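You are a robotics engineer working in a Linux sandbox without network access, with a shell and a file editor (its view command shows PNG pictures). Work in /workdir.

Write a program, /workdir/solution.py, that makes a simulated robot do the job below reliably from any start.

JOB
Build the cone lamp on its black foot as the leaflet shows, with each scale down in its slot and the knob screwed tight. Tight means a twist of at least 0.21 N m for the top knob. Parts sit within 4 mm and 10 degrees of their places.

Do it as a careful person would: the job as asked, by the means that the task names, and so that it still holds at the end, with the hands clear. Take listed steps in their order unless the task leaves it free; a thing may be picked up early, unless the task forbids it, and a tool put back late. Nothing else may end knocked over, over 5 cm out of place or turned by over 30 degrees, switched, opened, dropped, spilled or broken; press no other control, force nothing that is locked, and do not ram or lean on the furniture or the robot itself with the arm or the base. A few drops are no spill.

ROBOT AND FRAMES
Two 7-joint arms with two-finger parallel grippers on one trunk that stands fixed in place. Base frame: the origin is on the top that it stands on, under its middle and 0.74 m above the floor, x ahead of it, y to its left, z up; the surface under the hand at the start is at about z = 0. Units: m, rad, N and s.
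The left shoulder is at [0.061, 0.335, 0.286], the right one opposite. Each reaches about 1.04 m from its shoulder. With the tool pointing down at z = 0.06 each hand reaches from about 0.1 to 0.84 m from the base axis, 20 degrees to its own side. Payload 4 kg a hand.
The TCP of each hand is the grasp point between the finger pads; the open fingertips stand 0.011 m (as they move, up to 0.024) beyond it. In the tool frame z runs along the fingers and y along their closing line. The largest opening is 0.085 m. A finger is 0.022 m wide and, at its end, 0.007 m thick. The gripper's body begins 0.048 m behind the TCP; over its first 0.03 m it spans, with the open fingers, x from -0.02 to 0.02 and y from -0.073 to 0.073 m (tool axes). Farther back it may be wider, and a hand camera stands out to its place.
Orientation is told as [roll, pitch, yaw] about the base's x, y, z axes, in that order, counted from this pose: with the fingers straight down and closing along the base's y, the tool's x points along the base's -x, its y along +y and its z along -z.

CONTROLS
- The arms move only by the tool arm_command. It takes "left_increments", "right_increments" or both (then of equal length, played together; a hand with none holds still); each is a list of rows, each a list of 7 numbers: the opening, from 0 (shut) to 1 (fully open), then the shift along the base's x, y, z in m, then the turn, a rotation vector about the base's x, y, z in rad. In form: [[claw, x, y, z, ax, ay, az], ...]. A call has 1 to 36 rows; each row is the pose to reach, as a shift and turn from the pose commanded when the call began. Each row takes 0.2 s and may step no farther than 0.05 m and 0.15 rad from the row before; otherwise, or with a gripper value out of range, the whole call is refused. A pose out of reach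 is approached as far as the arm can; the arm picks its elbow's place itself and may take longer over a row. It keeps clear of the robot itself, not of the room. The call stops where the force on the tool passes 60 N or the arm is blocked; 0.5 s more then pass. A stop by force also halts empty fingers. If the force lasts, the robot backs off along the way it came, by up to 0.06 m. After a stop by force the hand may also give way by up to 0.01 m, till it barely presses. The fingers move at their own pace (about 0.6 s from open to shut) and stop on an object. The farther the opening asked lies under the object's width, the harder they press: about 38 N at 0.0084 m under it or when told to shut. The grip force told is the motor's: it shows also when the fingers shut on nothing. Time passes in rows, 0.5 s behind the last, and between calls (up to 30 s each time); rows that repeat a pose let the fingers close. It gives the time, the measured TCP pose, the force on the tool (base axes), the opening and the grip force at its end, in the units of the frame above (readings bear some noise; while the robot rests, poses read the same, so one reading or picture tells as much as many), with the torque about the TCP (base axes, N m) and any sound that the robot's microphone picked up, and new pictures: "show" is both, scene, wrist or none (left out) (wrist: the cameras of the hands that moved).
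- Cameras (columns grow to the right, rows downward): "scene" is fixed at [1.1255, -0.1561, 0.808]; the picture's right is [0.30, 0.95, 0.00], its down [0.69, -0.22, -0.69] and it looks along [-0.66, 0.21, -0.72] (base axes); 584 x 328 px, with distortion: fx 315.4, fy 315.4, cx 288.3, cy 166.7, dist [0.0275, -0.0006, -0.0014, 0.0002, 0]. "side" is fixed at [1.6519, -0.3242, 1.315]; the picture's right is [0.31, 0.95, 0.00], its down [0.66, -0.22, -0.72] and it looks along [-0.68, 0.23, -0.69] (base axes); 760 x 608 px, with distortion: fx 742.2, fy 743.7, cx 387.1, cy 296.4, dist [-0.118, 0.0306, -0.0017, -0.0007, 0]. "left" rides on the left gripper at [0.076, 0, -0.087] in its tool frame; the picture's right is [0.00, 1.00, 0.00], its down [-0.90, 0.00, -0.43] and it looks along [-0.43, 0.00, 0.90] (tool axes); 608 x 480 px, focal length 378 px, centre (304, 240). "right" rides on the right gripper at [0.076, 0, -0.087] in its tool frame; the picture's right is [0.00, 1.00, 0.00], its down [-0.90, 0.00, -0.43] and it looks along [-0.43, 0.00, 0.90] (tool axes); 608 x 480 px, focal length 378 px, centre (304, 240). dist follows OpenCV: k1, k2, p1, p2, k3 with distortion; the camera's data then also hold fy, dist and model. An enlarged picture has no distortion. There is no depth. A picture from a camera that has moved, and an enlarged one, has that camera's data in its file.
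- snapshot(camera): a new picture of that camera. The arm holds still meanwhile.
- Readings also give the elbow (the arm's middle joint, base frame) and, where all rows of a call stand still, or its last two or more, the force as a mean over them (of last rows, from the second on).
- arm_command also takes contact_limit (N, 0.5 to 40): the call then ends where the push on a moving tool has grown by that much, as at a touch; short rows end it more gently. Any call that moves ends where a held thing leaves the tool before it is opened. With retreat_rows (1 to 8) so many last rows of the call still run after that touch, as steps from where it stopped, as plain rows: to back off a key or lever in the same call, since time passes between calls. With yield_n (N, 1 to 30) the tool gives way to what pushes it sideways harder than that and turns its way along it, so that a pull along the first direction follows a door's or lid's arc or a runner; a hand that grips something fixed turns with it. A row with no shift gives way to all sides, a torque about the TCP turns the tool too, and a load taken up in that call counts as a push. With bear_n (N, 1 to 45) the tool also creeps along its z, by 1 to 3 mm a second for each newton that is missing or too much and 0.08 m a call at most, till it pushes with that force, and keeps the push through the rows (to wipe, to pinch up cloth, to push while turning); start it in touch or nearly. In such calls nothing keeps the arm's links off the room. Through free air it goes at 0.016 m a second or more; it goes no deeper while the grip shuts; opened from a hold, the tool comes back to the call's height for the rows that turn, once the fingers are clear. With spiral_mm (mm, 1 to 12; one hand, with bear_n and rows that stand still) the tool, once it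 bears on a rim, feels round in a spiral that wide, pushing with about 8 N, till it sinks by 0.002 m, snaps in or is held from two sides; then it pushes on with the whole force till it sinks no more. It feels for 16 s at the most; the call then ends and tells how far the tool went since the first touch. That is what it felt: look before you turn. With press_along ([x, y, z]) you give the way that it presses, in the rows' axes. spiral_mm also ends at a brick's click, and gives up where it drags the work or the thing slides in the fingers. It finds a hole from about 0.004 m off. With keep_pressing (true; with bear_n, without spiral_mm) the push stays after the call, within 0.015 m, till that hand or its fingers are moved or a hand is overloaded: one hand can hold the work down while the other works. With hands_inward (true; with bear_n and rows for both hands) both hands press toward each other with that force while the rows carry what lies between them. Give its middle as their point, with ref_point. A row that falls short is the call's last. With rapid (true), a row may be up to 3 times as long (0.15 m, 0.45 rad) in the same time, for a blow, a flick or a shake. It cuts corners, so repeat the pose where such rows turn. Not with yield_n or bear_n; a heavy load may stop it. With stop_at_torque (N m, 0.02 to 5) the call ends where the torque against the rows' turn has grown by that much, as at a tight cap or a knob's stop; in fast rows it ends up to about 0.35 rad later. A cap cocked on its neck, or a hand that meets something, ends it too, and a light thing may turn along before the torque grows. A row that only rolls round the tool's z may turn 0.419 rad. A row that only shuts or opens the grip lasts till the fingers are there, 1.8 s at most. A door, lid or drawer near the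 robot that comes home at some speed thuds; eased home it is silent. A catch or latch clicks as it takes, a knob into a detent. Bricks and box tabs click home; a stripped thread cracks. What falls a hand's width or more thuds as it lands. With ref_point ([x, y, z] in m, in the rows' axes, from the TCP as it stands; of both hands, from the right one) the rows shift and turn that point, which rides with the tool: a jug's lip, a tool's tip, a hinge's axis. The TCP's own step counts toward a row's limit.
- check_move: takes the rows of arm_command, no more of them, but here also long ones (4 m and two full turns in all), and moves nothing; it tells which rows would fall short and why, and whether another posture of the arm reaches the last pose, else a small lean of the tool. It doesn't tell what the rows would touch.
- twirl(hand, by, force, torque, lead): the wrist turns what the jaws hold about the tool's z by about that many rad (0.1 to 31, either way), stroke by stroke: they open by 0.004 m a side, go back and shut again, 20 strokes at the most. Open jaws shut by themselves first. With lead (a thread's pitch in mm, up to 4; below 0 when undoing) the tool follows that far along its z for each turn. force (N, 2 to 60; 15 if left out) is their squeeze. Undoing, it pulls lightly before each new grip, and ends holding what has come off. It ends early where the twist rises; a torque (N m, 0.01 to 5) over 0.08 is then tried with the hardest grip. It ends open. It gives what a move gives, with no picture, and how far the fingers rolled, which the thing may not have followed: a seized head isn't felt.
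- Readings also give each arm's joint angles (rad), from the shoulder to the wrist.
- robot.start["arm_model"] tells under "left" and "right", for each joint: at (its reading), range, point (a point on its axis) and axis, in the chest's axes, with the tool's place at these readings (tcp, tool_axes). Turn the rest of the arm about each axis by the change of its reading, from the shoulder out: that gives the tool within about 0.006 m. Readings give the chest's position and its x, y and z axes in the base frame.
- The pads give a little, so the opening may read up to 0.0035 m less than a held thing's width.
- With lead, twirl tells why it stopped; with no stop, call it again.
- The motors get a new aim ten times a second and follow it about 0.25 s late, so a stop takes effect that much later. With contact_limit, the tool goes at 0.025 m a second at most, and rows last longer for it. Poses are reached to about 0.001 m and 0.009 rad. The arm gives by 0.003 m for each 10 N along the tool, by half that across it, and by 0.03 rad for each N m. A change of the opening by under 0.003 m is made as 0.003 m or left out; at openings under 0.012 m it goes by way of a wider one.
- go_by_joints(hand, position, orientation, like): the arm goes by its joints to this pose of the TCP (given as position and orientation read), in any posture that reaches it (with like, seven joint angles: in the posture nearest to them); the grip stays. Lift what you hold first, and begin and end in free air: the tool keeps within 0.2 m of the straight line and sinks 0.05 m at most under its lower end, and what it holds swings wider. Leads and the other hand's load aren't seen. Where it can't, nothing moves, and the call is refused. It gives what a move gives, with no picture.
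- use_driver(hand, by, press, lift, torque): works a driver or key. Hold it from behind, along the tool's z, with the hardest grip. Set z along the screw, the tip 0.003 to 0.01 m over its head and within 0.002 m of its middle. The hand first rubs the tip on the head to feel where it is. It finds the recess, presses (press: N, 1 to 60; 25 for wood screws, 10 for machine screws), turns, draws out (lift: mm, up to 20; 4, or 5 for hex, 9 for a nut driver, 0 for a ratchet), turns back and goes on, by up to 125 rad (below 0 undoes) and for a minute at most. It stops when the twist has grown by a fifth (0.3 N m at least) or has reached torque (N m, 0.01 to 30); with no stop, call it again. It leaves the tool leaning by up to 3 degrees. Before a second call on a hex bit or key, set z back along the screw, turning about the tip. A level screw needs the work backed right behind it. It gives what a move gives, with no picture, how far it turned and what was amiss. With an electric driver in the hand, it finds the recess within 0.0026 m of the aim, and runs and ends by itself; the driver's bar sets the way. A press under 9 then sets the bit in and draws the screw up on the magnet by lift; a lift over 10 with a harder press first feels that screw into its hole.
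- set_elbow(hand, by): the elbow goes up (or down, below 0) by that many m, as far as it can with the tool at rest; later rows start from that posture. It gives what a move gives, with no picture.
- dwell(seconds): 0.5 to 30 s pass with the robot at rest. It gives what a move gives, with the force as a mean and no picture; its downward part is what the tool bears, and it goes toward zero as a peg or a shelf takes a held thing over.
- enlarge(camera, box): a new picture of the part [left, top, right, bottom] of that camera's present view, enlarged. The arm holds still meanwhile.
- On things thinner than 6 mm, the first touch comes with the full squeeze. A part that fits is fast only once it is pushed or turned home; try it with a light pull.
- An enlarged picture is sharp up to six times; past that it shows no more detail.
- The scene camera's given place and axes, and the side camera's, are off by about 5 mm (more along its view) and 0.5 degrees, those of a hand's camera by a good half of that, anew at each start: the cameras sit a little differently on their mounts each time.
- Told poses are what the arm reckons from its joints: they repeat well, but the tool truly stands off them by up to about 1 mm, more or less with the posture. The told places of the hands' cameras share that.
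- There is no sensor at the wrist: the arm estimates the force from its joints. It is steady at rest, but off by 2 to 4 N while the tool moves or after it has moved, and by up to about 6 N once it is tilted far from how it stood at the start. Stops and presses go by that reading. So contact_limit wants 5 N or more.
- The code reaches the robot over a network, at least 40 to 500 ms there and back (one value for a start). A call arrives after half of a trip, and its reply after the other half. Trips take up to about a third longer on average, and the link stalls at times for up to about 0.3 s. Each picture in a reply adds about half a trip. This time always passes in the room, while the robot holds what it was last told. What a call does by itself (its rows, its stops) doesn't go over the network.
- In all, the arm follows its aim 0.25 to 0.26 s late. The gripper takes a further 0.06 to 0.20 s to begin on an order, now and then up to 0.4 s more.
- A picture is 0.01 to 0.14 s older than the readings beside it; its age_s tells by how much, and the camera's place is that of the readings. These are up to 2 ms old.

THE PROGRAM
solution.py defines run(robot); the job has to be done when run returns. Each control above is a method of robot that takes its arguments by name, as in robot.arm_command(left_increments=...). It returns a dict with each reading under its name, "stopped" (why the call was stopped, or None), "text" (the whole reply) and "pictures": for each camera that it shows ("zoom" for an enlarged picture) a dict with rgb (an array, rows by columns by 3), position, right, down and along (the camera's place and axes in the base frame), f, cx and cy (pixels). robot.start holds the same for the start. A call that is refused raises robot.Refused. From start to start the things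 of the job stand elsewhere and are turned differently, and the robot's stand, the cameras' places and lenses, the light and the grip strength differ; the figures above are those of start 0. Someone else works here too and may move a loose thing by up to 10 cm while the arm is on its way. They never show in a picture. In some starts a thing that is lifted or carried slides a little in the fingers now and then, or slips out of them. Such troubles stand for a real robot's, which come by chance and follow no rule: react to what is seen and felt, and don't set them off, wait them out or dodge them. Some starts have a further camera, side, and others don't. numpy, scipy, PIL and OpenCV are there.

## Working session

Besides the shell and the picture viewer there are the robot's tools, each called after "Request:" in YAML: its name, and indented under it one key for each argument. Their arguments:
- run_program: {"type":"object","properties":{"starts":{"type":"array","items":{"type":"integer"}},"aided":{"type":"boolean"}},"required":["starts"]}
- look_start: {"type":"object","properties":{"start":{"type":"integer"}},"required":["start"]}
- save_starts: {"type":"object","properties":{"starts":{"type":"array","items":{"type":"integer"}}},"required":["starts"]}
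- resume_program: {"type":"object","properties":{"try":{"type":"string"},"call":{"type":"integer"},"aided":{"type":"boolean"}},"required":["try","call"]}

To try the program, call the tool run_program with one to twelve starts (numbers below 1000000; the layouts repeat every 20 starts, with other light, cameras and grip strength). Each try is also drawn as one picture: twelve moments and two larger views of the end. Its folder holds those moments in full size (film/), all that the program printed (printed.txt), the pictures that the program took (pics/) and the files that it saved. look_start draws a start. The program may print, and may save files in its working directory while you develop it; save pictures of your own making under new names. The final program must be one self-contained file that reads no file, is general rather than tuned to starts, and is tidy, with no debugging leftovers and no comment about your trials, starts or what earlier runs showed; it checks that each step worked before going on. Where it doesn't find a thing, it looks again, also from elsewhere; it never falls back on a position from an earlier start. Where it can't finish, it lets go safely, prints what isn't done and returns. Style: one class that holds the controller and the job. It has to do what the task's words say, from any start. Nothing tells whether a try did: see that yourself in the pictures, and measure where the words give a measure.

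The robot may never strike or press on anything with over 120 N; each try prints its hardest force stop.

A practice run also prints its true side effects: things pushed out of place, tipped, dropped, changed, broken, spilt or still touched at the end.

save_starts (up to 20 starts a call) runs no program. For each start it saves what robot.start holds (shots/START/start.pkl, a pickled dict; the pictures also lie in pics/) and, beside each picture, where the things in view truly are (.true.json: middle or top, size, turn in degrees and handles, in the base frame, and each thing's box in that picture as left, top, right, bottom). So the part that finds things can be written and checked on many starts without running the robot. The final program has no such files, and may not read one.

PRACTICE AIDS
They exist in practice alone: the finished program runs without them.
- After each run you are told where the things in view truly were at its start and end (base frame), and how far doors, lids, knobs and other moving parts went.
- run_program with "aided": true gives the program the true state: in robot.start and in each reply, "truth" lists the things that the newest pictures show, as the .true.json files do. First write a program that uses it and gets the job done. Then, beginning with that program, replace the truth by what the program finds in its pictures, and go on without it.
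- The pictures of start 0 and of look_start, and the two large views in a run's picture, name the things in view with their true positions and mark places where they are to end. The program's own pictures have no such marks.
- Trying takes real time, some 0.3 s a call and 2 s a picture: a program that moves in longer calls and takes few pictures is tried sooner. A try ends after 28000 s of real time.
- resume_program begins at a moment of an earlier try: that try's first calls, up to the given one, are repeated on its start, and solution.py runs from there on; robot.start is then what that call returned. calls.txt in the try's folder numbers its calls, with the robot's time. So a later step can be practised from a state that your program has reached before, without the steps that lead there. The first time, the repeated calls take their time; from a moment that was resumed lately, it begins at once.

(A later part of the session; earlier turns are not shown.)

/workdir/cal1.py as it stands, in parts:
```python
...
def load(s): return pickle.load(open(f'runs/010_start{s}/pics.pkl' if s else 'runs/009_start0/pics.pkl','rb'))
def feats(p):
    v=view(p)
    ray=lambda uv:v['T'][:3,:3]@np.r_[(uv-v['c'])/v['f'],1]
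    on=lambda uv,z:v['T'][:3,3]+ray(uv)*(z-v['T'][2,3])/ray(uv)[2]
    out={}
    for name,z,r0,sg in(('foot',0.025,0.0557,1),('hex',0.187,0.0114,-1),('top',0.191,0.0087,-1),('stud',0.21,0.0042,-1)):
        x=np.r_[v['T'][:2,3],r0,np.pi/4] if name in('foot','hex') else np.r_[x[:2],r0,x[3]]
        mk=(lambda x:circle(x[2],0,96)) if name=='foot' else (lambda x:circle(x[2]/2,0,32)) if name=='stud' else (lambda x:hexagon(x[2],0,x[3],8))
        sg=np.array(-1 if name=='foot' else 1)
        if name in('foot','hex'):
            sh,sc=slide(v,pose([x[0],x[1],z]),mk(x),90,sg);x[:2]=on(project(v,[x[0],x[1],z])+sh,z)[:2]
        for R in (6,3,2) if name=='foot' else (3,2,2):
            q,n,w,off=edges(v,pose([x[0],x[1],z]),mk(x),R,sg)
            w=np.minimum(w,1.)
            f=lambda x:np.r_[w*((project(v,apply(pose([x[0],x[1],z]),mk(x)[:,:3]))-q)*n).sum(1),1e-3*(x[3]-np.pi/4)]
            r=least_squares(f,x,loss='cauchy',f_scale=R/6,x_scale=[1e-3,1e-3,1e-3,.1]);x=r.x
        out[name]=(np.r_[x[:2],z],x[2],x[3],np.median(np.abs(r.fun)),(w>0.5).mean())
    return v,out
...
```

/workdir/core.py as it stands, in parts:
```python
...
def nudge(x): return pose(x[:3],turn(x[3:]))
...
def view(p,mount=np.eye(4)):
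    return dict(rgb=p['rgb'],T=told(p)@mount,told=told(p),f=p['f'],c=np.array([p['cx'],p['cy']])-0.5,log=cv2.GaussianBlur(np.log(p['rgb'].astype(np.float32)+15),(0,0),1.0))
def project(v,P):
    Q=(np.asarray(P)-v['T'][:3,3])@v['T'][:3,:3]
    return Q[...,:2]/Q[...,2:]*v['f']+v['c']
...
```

```bash
cd /workdir; sed -i "s/sg=np.array(-1 if name=='foot' else 1)/sg=np.array(sg)/" cal1.py; python3 cal1.py
```

```text
0 left 0 foot 55.38 0.14 1.00| hex 10.88 0.02 0.67| top 9.40 0.09 1.00| stud 4.18 0.05 1.00| 44.75
0 left 1 foot 55.24 0.15 0.97| hex 11.47 0.00 0.50| top 8.34 0.00 0.33| stud 4.26 0.06 1.00| 45.05
0 left 5 foot 55.16 0.21 1.00| hex 11.45 0.00 0.52| top 8.42 0.00 0.33| stud 4.19 0.10 1.00| 45.11
0 right 0 foot 56.28 0.16 1.00| hex 11.61 0.05 0.77| top 9.47 0.12 1.00| stud 4.24 0.05 1.00| 44.72
0 right 1 foot 56.46 0.19 1.00| hex 11.36 0.02 0.71| top 9.73 0.09 1.00| stud 4.35 0.04 1.00| 44.86
0 right 5 foot 56.46 0.16 1.00| hex 11.46 0.04 0.71| top 9.79 0.05 1.00| stud 4.41 0.07 1.00| 44.64
6 left 0 foot 55.73 0.13 1.00| hex 10.95 0.10 0.67| top 9.47 0.08 1.00| stud 4.24 0.05 1.00| 45.14
6 left 1 foot 55.74 0.15 0.99| hex 11.66 0.00 0.54| top 8.49 0.00 0.38| stud 4.36 0.05 1.00| 45.1
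6 left 5 foot 55.67 0.19 1.00| hex 11.70 0.01 0.52| top 8.56 0.00 0.35| stud 4.29 0.04 1.00| 45.27
6 right 0 foot 56.08 0.15 1.00| hex 11.48 0.11 0.96| top 9.48 0.10 1.00| stud 4.22 0.04 1.00| 44.91
6 right 1 foot 56.21 0.19 1.00| hex 11.34 0.05 0.67| top 9.66 0.04 1.00| stud 4.30 0.05 1.00| 45.02
6 right 5 foot 56.25 0.16 1.00| hex 11.30 0.02 0.67| top 9.69 0.05 1.00| stud 4.33 0.06 1.00| 45.08
10 left 0 foot 55.98 0.14 1.00| hex 11.52 0.08 0.79| top 9.51 0.08 1.00| stud 4.22 0.06 1.00| 45.05
10 left 1 foot 55.95 0.17 0.99| hex 11.19 0.02 0.67| top 9.58 0.10 1.00| stud 4.29 0.06 1.00| 45.36
10 left 5 foot 55.96 0.21 1.00| hex 11.71 0.00 0.50| top 8.52 0.00 0.38| stud 4.29 0.09 1.00| 44.86
10 right 0 foot 55.25 0.16 1.00| hex 10.84 0.01 0.67| top 9.25 0.05 1.00| stud 4.14 0.04 1.00| 45.07
10 right 1 foot 55.14 0.18 1.00| hex 11.43 0.00 0.52| top 8.54 0.00 0.33| stud 4.16 0.04 1.00| 44.96
10 right 5 foot 55.16 0.15 1.00| hex 11.45 0.01 0.52| top 8.34 0.00 0.33| stud 4.48 0.00 0.38| 45.08
[[ 55.83  24.14]
 [ 10.51 202.18]
 [  9.69 178.63]
 [  4.19 212.43]] 0.6924792984896453
(0, 'left') [  0.04  -0.03  -3.15  -0.81  -0.     1.07 438.08 -28.21 784.34]
(0, 'right') [  2.72   2.06   4.58   6.97   4.34  -4.13 437.05 -28.27 784.39]
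(1, 'left') [  4.02  -1.52   7.02  -7.21   5.75  -1.41 437.81 -28.31 781.95]
(1, 'right') [  2.81  -2.74  -4.08   1.04   2.01  -0.45 438.43 -28.7  786.43]
(3, 'left') [  2.33   0.11   5.02  -2.79  -2.31  -7.81 438.25 -28.74 790.35]
(3, 'right') [  1.02  -0.01  -0.16  -0.    -2.28   4.68 438.78 -29.48 783.34]
(6, 'left') [ -0.88   0.08   0.17   0.86   4.33   2.88 438.35 -28.22 785.02]
(6, 'right') [ -2.37   1.55   3.07   3.01   1.25  -0.44 439.45 -28.64 785.7 ]
(10, 'left') [  1.8   -1.71   2.17  -2.39  -3.24   0.32 438.52 -28.93 786.3 ]
(10, 'right') [  1.92   0.45  -3.62  -4.63  -6.56   4.58 440.06 -30.54 782.43]
(12, 'left') [ -1.38  -2.1    4.89  -4.9    5.21   3.39 402.99 -63.76 786.43]
(12, 'right') [  1.4   -0.44  -5.41   4.6    0.87   0.79 403.21 -63.78 787.79]
(13, 'left') [  0.7   -2.72   6.8   -4.06   5.02  -2.56 438.36 -28.11 787.79]
(13, 'right') [  1.59   0.7    2.45  -1.69  -0.75   2.4  438.33 -28.25 784.92]
(16, 'left') [  1.56   4.13   4.22   0.54   1.01   7.71 438.61 -27.46 786.54]
(16, 'right') [  1.52   0.59  -5.41   1.24   0.58  -1.45 438.9  -28.43 787.4 ]
(17, 'left') [ -3.32  -0.08   3.18  -3.59  -5.84  -0.94 438.47 -28.26 784.93]
(17, 'right') [ -1.05  -0.52   3.96  -9.04  -0.81  -2.   438.2  -28.31 787.23]
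```

```bash
cd /workdir; sed -i "s/('hex',0.187,0.0114,-1),('top',0.191,0.0087,-1),('stud',0.21,0.0042,-1)/('hex',0.19,0.0119,-1),('top',0.194,0.0095,-1),('stud',0.212,0.0042,-1)/" cal1.py; python3 cal1.py | cut -c1-150
```

```text
0 left 0 foot 55.38 0.14 1.00| hex 12.17 0.09 1.00| top 9.31 0.09 1.00| stud 4.15 0.05 1.00| 45.1
0 left 1 foot 55.24 0.15 0.97| hex 12.24 0.03 1.00| top 9.30 0.07 1.00| stud 4.21 0.07 1.00| 45.01
0 left 5 foot 55.16 0.21 1.00| hex 12.25 0.02 1.00| top 9.22 0.05 1.00| stud 4.14 0.10 1.00| 45.0
0 right 0 foot 56.28 0.16 1.00| hex 12.47 0.05 1.00| top 9.38 0.11 1.00| stud 4.21 0.05 1.00| 44.77
0 right 1 foot 56.46 0.19 1.00| hex 11.79 0.02 0.50| top 9.58 0.10 1.00| stud 4.30 0.04 1.00| 44.77
0 right 5 foot 56.46 0.16 1.00| hex 11.76 0.01 0.52| top 9.60 0.02 0.60| stud 4.13 0.05 0.47| 44.53
6 left 0 foot 55.73 0.13 1.00| hex 12.33 0.08 1.00| top 9.39 0.08 1.00| stud 4.21 0.05 1.00| 45.22
6 left 1 foot 55.74 0.15 0.99| hex 12.49 0.05 1.00| top 9.49 0.07 1.00| stud 4.31 0.04 1.00| 45.28
6 left 5 foot 55.67 0.19 1.00| hex 12.51 0.02 1.00| top 9.41 0.05 1.00| stud 4.24 0.05 1.00| 45.22
6 right 0 foot 56.08 0.15 1.00| hex 12.38 0.02 1.00| top 9.39 0.10 1.00| stud 4.20 0.04 1.00| 44.97
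6 right 1 foot 56.21 0.19 1.00| hex 11.15 0.02 0.69| top 9.51 0.03 0.62| stud 4.24 0.00 0.12| 45.12
6 right 5 foot 56.25 0.16 1.00| hex 12.63 0.02 1.00| top 9.53 0.05 1.00| stud 4.28 0.05 1.00| 45.04
10 left 0 foot 55.98 0.14 1.00| hex 12.34 0.06 1.00| top 9.43 0.08 1.00| stud 4.20 0.06 1.00| 44.99
10 left 1 foot 55.95 0.17 0.99| hex 12.52 0.02 1.00| top 9.43 0.09 1.00| stud 4.24 0.05 1.00| 44.99
10 left 5 foot 55.96 0.21 1.00| hex 12.55 0.02 1.00| top 9.45 0.05 1.00| stud 4.24 0.09 1.00| 44.89
10 right 0 foot 55.25 0.16 1.00| hex 12.15 0.04 1.00| top 9.17 0.06 1.00| stud 4.11 0.04 1.00| 45.14
10 right 1 foot 55.14 0.18 1.00| hex 12.23 0.03 1.00| top 9.18 0.09 1.00| stud 4.11 0.03 1.00| 45.07
10 right 5 foot 55.16 0.15 1.00| hex 12.19 0.03 1.00| top 9.21 0.04 1.00| stud 4.11 0.06 1.00| 45.16
[[ 55.79  24.11]
 [ 12.21 191.34]
 [  9.21 196.76]
 [  4.13 214.52]] 0.4300982510792214
(0, 'left') [  0.39   0.2   -2.77  -0.33  -1.82   0.36 438.32 -27.91 785.94]
(0, 'right') [  2.8    1.57   4.72   7.3    4.96  -2.61 437.77 -28.02 782.  ]
(1, 'left') [  3.85  -2.13   7.35  -7.78   5.21  -3.42 438.53 -28.29 782.33]
(1, 'right') [  2.24  -1.98  -3.83   2.53   2.5   -0.45 438.11 -28.44 786.07]
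(3, 'left') [  2.21   0.26   4.88  -2.4   -2.51  -6.69 438.4  -28.47 788.09]
(3, 'right') [  0.58   0.3   -0.04   1.1   -2.11   6.01 438.58 -28.98 782.45]
(6, 'left') [ -0.48   0.31   0.61   1.49   2.82   3.86 438.64 -27.97 785.41]
(6, 'right') [ -2.56   0.54   3.54   0.55   3.28   1.66 439.83 -28.95 784.1 ]
(10, 'left') [  1.85  -1.1    2.35  -1.21  -3.86  -0.21 438.51 -28.73 785.33]
(10, 'right') [  0.95   1.16  -3.36  -3.87  -5.47   3.6  439.52 -30.16 784.71]
(12, 'left') [ -0.58  -2.53   5.2   -5.9    2.39   1.75 403.29 -63.59 788.66]
(12, 'right') [  1.06  -0.    -6.33   5.86   1.16   0.83 403.09 -63.51 787.24]
(13, 'left') [  0.72  -4.34   7.07  -8.54   4.08  -4.42 438.54 -27.89 789.37]
(13, 'right') [  1.51   1.11   2.59  -1.11  -1.06   1.42 438.16 -28.15 786.99]
(16, 'left') [  2.23   4.3    4.58   1.35  -0.58   7.95 438.77 -27.54 784.92]
(16, 'right') [  0.95   1.3   -5.16   3.17   0.93  -2.62 438.81 -28.02 788.29]
(17, 'left') [ -5.68  -0.65   3.47  -5.26  -0.28  -1.55 438.73 -27.78 785.41]
(17, 'right') [ -0.23  -1.48   4.47 -12.15  -1.11  -1.41 438.59 -28.97 786.35]
```

```bash
cd /workdir
cat > rect.py <<'E'
from core import *
import pickle
from PIL import Image
ML=nudge(np.array([0.39,.2,-2.77,-.33,-1.82,.36])*1e-3);MR=nudge(np.array([2.8,1.57,4.72,7.3,4.96,-2.61])*1e-3)
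def L(run,n,M): return view(pickle.load(open(f'runs/{run}/{n}.pkl','rb')),M)
def rect(v,o,ex,ey,xr,yr,k,step=5,gain=1.0):
    xs=np.arange(xr[0]*k,xr[1]*k)/k;ys=np.arange(yr[1]*k,yr[0]*k,-1)/k
    P=np.array(o)+xs[None,:,None]*1e-3*np.array(ex)+ys[:,None,None]*1e-3*np.array(ey)
    uv=project(v,P).astype(np.float32);im=cv2.remap(v['rgb'],uv[...,0],uv[...,1],cv2.INTER_CUBIC)
    im=(255*(im/255.)**(1/gain)).astype(np.uint8);ov=im.copy()
    for x in range(int(np.ceil(xr[0]/step))*step,xr[1],step):
        c=int((x-xr[0])*k);cv2.line(ov,(c,0),(c,im.shape[0]),(0,255,255),1)
    for y in range(int(np.ceil(yr[0]/step))*step,yr[1],step):
        c=int((yr[1]-y)*k);cv2.line(ov,(0,c),(im.shape[1],c),(0,255,255),1)
    im=cv2.addWeighted(im,.75,ov,.25,0)
    for x in range(int(np.ceil(xr[0]/step/2))*step*2,xr[1],2*step): cv2.putText(im,str(x),(int((x-xr[0])*k),im.shape[0]-3),0,.35,(0,255,0))
    for y in range(int(np.ceil(yr[0]/step/2))*step*2,yr[1],2*step): cv2.putText(im,str(y),(0,int((yr[1]-y)*k)),0,.35,(0,255,0))
    return im
def show(ims):
    h=max(i.shape[0] for i in ims);Image.fromarray(np.hstack([np.pad(i,((0,h-i.shape[0]),(0,4),(0,0))) for i in ims])).save('v/a.png')
U=np.array([1,-1,0])/2**.5;V=np.array([1,1,0])/2**.5;Z=np.array([0,0,1.])
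E
cat > m3.py <<'E'
from rect import *
F=np.array([.4384,-.0283,0])
a=rect(L('005_start0','post_az',ML),F,U,Z,(-12,12),(180,222),12,gain=1.5)
b=rect(L('005_start0','post_bz',ML),F,U,Z,(-65,65),(-15,60),4,gain=2)
v=L('005_start0','post_t',ML);p=L('005_start0','small_t',ML)
import devlib
def tri(*obs):
    A=np.zeros((3,3));b=np.zeros(3)
    for v,uv in obs:
        d=v['T'][:3,:3]@np.r_[(np.array(uv)-v['c'])/v['f'],1];d/=np.linalg.norm(d);M=np.eye(3)-np.outer(d,d);A+=M;b+=M@v['T'][:3,3]
    return np.linalg.solve(A,b)
w=L('005_start0','post_bz',ML)
K=tri((v,(363,130)),(p,(449,26)),(w,(355,207)));print(K)
s=view(dict(pickle.load(open('shots/0/start.pkl','rb'))['pictures']['side'],rgb=np.array(Image.open('runs/003_start0/pics/003_zoom.png').convert('RGB')),**{k:x for k,x in __import__('json').load(open('runs/003_start0/pics/003_zoom.json')).items() if k in('f','cx','cy')}))
c=rect(w,[K[0],K[1],0],U,Z,(-25,25),(-5,55),8,gain=1.5)
show([a,b,c])
E
python3 m3.py
```

```text
[ 0.39406339 -0.11087229  0.03481048]
```

View /workdir/v/a.png

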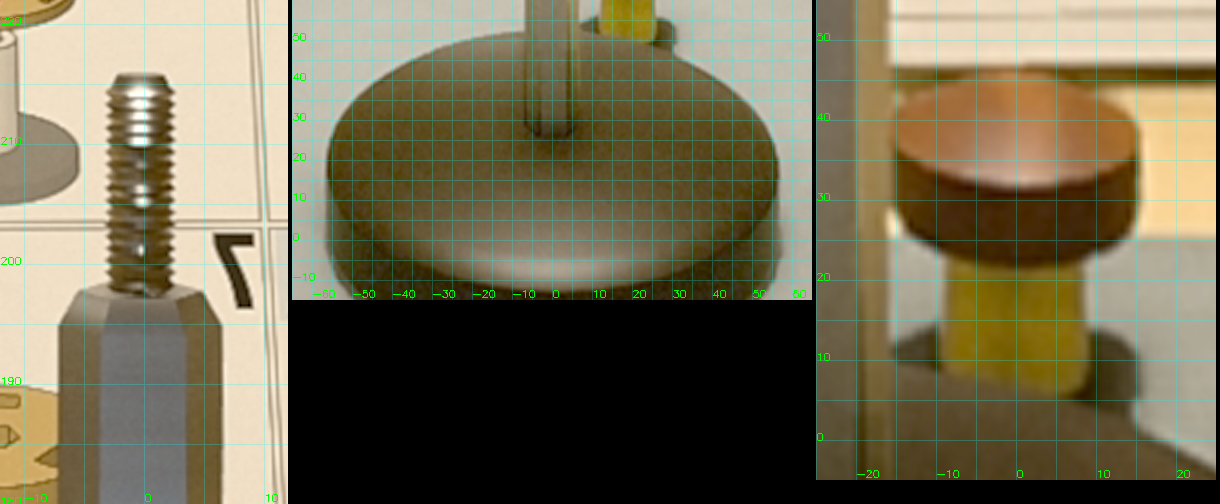

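```bash
cd /workdir
cat > m3.py <<'E'
from rect import *
X=np.array([1.,0,0]);Y=np.array([0,1.,0])
o=[0.55,-0.1,0.33]
a=rect(L('006_start0','Ls',ML),o,X,Z,(-130,110),(-110,150),2.5,step=10,gain=2)
b=rect(L('006_start0','Lsz',ML),o,X,Z,(-50,20),(-110,10),6,gain=2)
c=rect(L('006_start0','Lszz',ML),o,X,Z,(-25,15),(-45,0),14,gain=2)
show([a,b,c])
E
python3 m3.py
```

```text
(no output)
```

View /workdir/v/a.png

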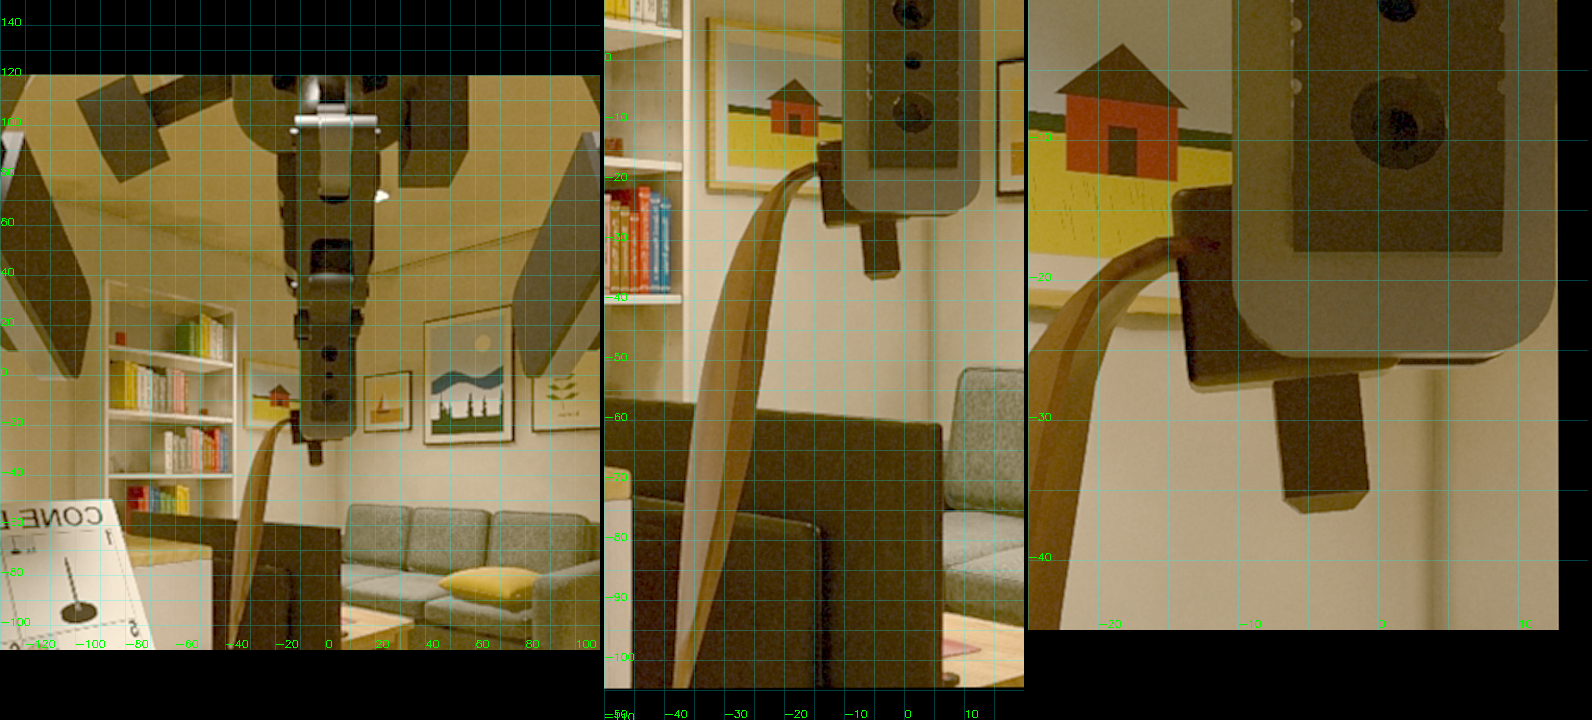

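```bash
cd /workdir; ls; cat devlib.py kin.py core.py
```

```text
cal1.pkl
cal1.py
core.py
devlib.py
e1.py
e2.py
grid.py
kin.py
m1.py
m2.py
m3.py
mk.sh
mont.py
pics
pv.py
rect.py
runs
shots
solution.py
start0
summ.py
v
import numpy as np, pickle, cv2, time
from scipy.spatial.transform import Rotation as Rot
from PIL import Image
R0=np.diag([-1.,1.,-1.])
def rz(a): return Rot.from_rotvec([0,0,a]).as_matrix()
def tool(yaw,tilt=0.,roll=0.):
    """tilt>0: the fingers point forward (away from the camera side)"""
    return rz(yaw)@Rot.from_rotvec([0,-tilt,0]).as_matrix()@Rot.from_rotvec([roll,0,0]).as_matrix()@R0
CAM=np.array([0.076,0,-0.087])
class Dev:
    def __init__(s,robot):
        s.r=robot; s.last=dict(robot.start); s.open={'left':1.,'right':1.}; s.n=0
        s.yaw={h:s.last[h+'_orientation'][2] for h in('left','right')}
    def upd(s,r):
        s.last.update(r); return r
    def pos(s,h): return np.array(s.last[h+'_position'])
    def rot(s,h): return Rot.from_euler('xyz',s.last[h+'_orientation']).as_matrix()@R0
    def go(s,h,p,yaw,tilt=0.,roll=0.,op=None,step=0.04,**kw):
        p=np.array(p,float)
        if op is not None: s.open[h]=op
        p0=s.pos(h);Rn=s.rot(h)
        e=Rot.from_matrix(Rn@R0).as_euler('ZYX')
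        y0=e[0]+2*np.pi*np.round((s.yaw[h]-e[0])/2/np.pi)
        a0=np.array([y0,-e[1],e[2]]);a1=np.array([yaw,tilt,roll])
        n=int(max(1,np.ceil(np.linalg.norm(p-p0)/step),np.ceil(np.linalg.norm(a1-a0)/0.13)))
        ts=np.arange(1,n+1)/n
        for k in range(0,n,20):
            pb=s.pos(h);Rb=s.rot(h);rows=[]
            for t in ts[k:k+20]:
                a=a0+(a1-a0)*t
                rows.append([s.open[h],*(p0+(p-p0)*t-pb),*Rot.from_matrix(tool(*a)@Rb.T).as_rotvec()])
            r=s.upd(s.r.arm_command(**{h+'_increments':[[float(x) for x in w] for w in rows]},**kw))
            s.yaw[h]=a[0]
            if r['stopped'] or 'reach' in r['text']: print('!!',h,r['stopped'],[l for l in r['text'].split('\n') if 'reach' in l])
        return r
    def look(s,h,target,yaw,tilt,dist):
        R=tool(yaw,tilt); along=R@np.array([-0.43,0,0.903])
        c=np.array(target)-along*dist
        return s.go(h,c-R@CAM,yaw,tilt)
    def keep(s,name,p):
        pickle.dump(p,open(name+'.pkl','wb')); Image.fromarray(p['rgb']).save(name+'.png')
    def snap(s,cam,name):
        p=s.r.snapshot(camera=cam)['pictures'][cam]; s.keep(name,p); return p
    def zoom(s,cam,box,name):
        p=s.r.enlarge(camera=cam,box=[int(b) for b in box])['pictures']['zoom']; s.keep(name,p); return p
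    def zoomc(s,cam,k,name):
        return s.zoom(cam,[304-304/k,240-240/k,304+304/k,240+240/k],name)
def proj(p,P):
    P=np.atleast_2d(P)-p['position']
    x=P@p['right'];y=P@p['down'];z=P@p['along']
    x=x/z;y=y/z
    if 'dist' in p:
        k1,k2,p1,p2,k3=p['dist'];r2=x*x+y*y;g=1+k1*r2+k2*r2*r2+k3*r2**3
        x,y=x*g+2*p1*x*y+p2*(r2+2*x*x),y*g+p1*(r2+2*y*y)+2*p2*x*y
    return np.stack([p['f']*x+p['cx'],p.get('fy',p['f'])*y+p['cy']],-1)
def ray(p,uv):
    d=(uv[0]-p['cx'])/p['f']*p['right']+(uv[1]-p['cy'])/p['f']*p['down']+p['along']
    return d/np.linalg.norm(d)
def onz(p,uv,z):
    d=ray(p,uv); return p['position']+d*(z-p['position'][2])/d[2]
def tri(*obs):
    A=np.zeros((3,3));b=np.zeros(3)
    for p,uv in obs:
        d=ray(p,uv);M=np.eye(3)-np.outer(d,d);A+=M;b+=M@p['position']
    return np.linalg.solve(A,b)
import numpy as np
from scipy.spatial.transform import Rotation as Rot
def rodr(v):
    t=np.linalg.norm(v)
    if t<1e-12: return np.eye(3)
    x,y,z=v/t;K=np.array([[0,-z,y],[z,0,-x],[-y,x,0]])
    return np.eye(3)+np.sin(t)*K+(1-np.cos(t))*K@K
class Arm:
    def __init__(s,start,h):
        m=start['arm_model'][h];c=np.array(start['chest position']);A=np.array(start['chest axes']).T
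        s.at=np.array(m['at']);s.lim=np.array(m['range']);s.pt=np.array(m['point'])@A.T+c;s.ax=np.array(m['axis'])@A.T
        s.ax/=np.linalg.norm(s.ax,axis=1)[:,None]
        s.tcp=A@m['tcp']+c;s.R=Rot.from_matrix(A@np.array(m['tool_axes']).T).as_matrix()
    def fk(s,q):
        R=np.eye(3);t=np.zeros(3);P=[];X=[]
        for i in range(7):
            P.append(R@s.pt[i]+t);X.append(R@s.ax[i])
            Q=rodr(s.ax[i]*(q[i]-s.at[i]));t=t+R@(s.pt[i]-Q@s.pt[i]);R=R@Q
        return R@s.tcp+t,R@s.R,np.array(P),np.array(X)
    def ik(s,p,R,q0=None):
        side=1 if s.pt[0][1]>0 else -1
        if q0 is None:
            w=p-0.31*R[:,2]-s.pt[1];az=np.arctan2(w[1],w[0])
            q=np.array([az*s.ax[0][2],0.5,0,1.4,0,1.2,0.]);free=True
        else: q=np.array(q0,float)
        for it in range(80):
            t,Q,P,X=s.fk(q)
            e=np.r_[p-t,0.3*Rot.from_matrix(R@Q.T).as_rotvec()]
            J=np.vstack([np.cross(X,t-P).T,0.3*X.T])
            Ji=J.T@np.linalg.inv(J@J.T+1e-4*np.eye(6))
            g=np.zeros(7);g[2]=-0.3*q[2]
            g+=np.clip(q,s.lim[:,0]+0.12,s.lim[:,1]-0.12)-q
            dq=Ji@e+(g-Ji@J@g)*(it<70)
            q+=dq*min(1,0.4/np.abs(dq).max());q[6]=(q[6]+np.pi)%(2*np.pi)-np.pi
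            if np.abs(dq).max()<1e-3:break
        return q,np.linalg.norm(e),min((q-s.lim[:,0]).min(),(s.lim[:,1]-q).min())
import numpy as np, cv2
from scipy.spatial.transform import Rotation
from scipy.optimize import least_squares
def turn(v): return cv2.Rodrigues(np.asarray(v,float))[0]
def rotvec(R): return Rotation.from_matrix(R).as_rotvec()
def pose(p=(0,0,0),R=None):
    T=np.eye(4);T[:3,3]=p
    if R is not None:T[:3,:3]=R
    return T
def nudge(x): return pose(x[:3],turn(x[3:]))
def apply(T,P): return np.asarray(P)@T[:3,:3].T+T[:3,3]
inv=np.linalg.inv
def told(p):
    return pose(p['position'],Rotation.from_matrix(np.array([p['right'],p['down'],p['along']]).T).as_matrix())
def view(p,mount=np.eye(4)):
    return dict(rgb=p['rgb'],T=told(p)@mount,told=told(p),f=p['f'],c=np.array([p['cx'],p['cy']])-0.5,log=cv2.GaussianBlur(np.log(p['rgb'].astype(np.float32)+15),(0,0),1.0))
def project(v,P):
    Q=(np.asarray(P)-v['T'][:3,3])@v['T'][:3,:3]
    return Q[...,:2]/Q[...,2:]*v['f']+v['c']
def circle(r,z,n=48):
    a=np.arange(n)*2*np.pi/n
    return np.c_[r*np.cos(a),r*np.sin(a),np.full(n,z),-np.sin(a),np.cos(a),np.zeros(n)]
def path(C,n=4,closed=True):
    C=np.asarray(C,float);A,B=(C,np.roll(C,-1,0)) if closed else (C[:-1],C[1:])
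    t=((np.arange(n)+1)/(n+1))[None,:,None];D=(B-A)[:,None]
    return np.concatenate([A[:,None]+D*t,D/np.linalg.norm(D,axis=2,keepdims=True)+0*t],2).reshape(-1,6)
def hexagon(af,z,a0=0,n=4):
    a=a0+np.pi/6+np.arange(6)*np.pi/3;r=af/np.sqrt(3)
    return path(np.c_[r*np.cos(a),r*np.sin(a),np.full(6,z)],n)
def edges(v,T,E,reach,sign=None):
    uv=project(v,apply(T,E[:,:3]));t=project(v,apply(T,E[:,:3]+1e-4*E[:,3:6]))-uv
    n=np.c_[-t[:,1],t[:,0]]/np.linalg.norm(t,axis=1,keepdims=True)
    k=int(np.ceil(reach))+2;s=np.arange(-k,k+1)
    tt=np.c_[n[:,1],-n[:,0]];prof=0
    for o in(-1.5,0,1.5):
        g=(uv[:,None]+o*tt[:,None]+s[None,:,None]*n[:,None]).astype(np.float32)
        prof=prof+cv2.remap(v['log'],g[...,0],g[...,1],cv2.INTER_LINEAR,borderMode=cv2.BORDER_REPLICATE)/3
    prof=np.exp(prof)
    d=(prof[:,2:]-prof[:,:-2])/np.sqrt(prof[:,2:]+prof[:,:-2])
    m=np.linalg.norm(d,axis=2)
    if sign is not None: m=np.where(d[...,:2].sum(2)*np.asarray(sign)[...,None]>=0,m,0)
    peak=(m[:,1:-1]>=m[:,2:])&(m[:,1:-1]>=m[:,:-2])
    j=(np.minimum(m[:,1:-1],1e9)*peak*np.exp(-0.5*(s[2:-2]/(reach+1))**2)).argmax(1)+1;i=np.arange(len(E))
    a,b,c=m[i,j-1],m[i,j],m[i,j+1]
    off=s[j+1]+np.clip(0.5*(a-c)/np.minimum(a-2*b+c,-1e-6),-.5,.5)
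    h,w=v['rgb'].shape[:2]
    ok=(uv>2).all(1)&(uv<[w-3,h-3]).all(1)&peak[i,j-1]
    return uv+off[:,None]*n,n,b*ok,off
def draw(v,T,E,col=(0,255,0),im=None):
    if im is None: im=v['rgb'].copy()
    for u in project(v,apply(T,E[:,:3])):
        if np.abs(u).max()<5000: cv2.circle(im,(int(u[0]*16),int(u[1]*16)),14,col,-1,cv2.LINE_AA,4)
    return im
def slide(v,T,E,radius,sign=None):
    if 'gx' not in v:
        b=cv2.GaussianBlur(v['log'],(0,0),1.0);v['gx']=cv2.Sobel(b,cv2.CV_32F,1,0)/8;v['gy']=cv2.Sobel(b,cv2.CV_32F,0,1)/8
    uv=project(v,apply(T,E[:,:3]));t=project(v,apply(T,E[:,:3]+1e-4*E[:,3:6]))-uv
    n=np.c_[-t[:,1],t[:,0]]/np.linalg.norm(t,axis=1,keepdims=True)
    r=int(radius);gx=np.pad(v['gx'][...,:2].mean(2),2*r);gy=np.pad(v['gy'][...,:2].mean(2),2*r);S=0;h,w=v['rgb'].shape[:2]
    for (x,y),(a,b),sg in zip(np.round(uv).astype(int),n,np.broadcast_to(0 if sign is None else sign,len(E))):
        if -r<=x<w+r and -r<=y<h+r:
            g=a*gx[y+r:y+3*r+1,x+r:x+3*r+1]+b*gy[y+r:y+3*r+1,x+r:x+3*r+1];g=g*sg if sg else np.abs(g)
            S=S+g/(np.abs(g)+0.08)
    y,x=np.unravel_index(S.argmax(),S.shape)
    return np.array([x-r,y-r]),S.max()/len(E)
```

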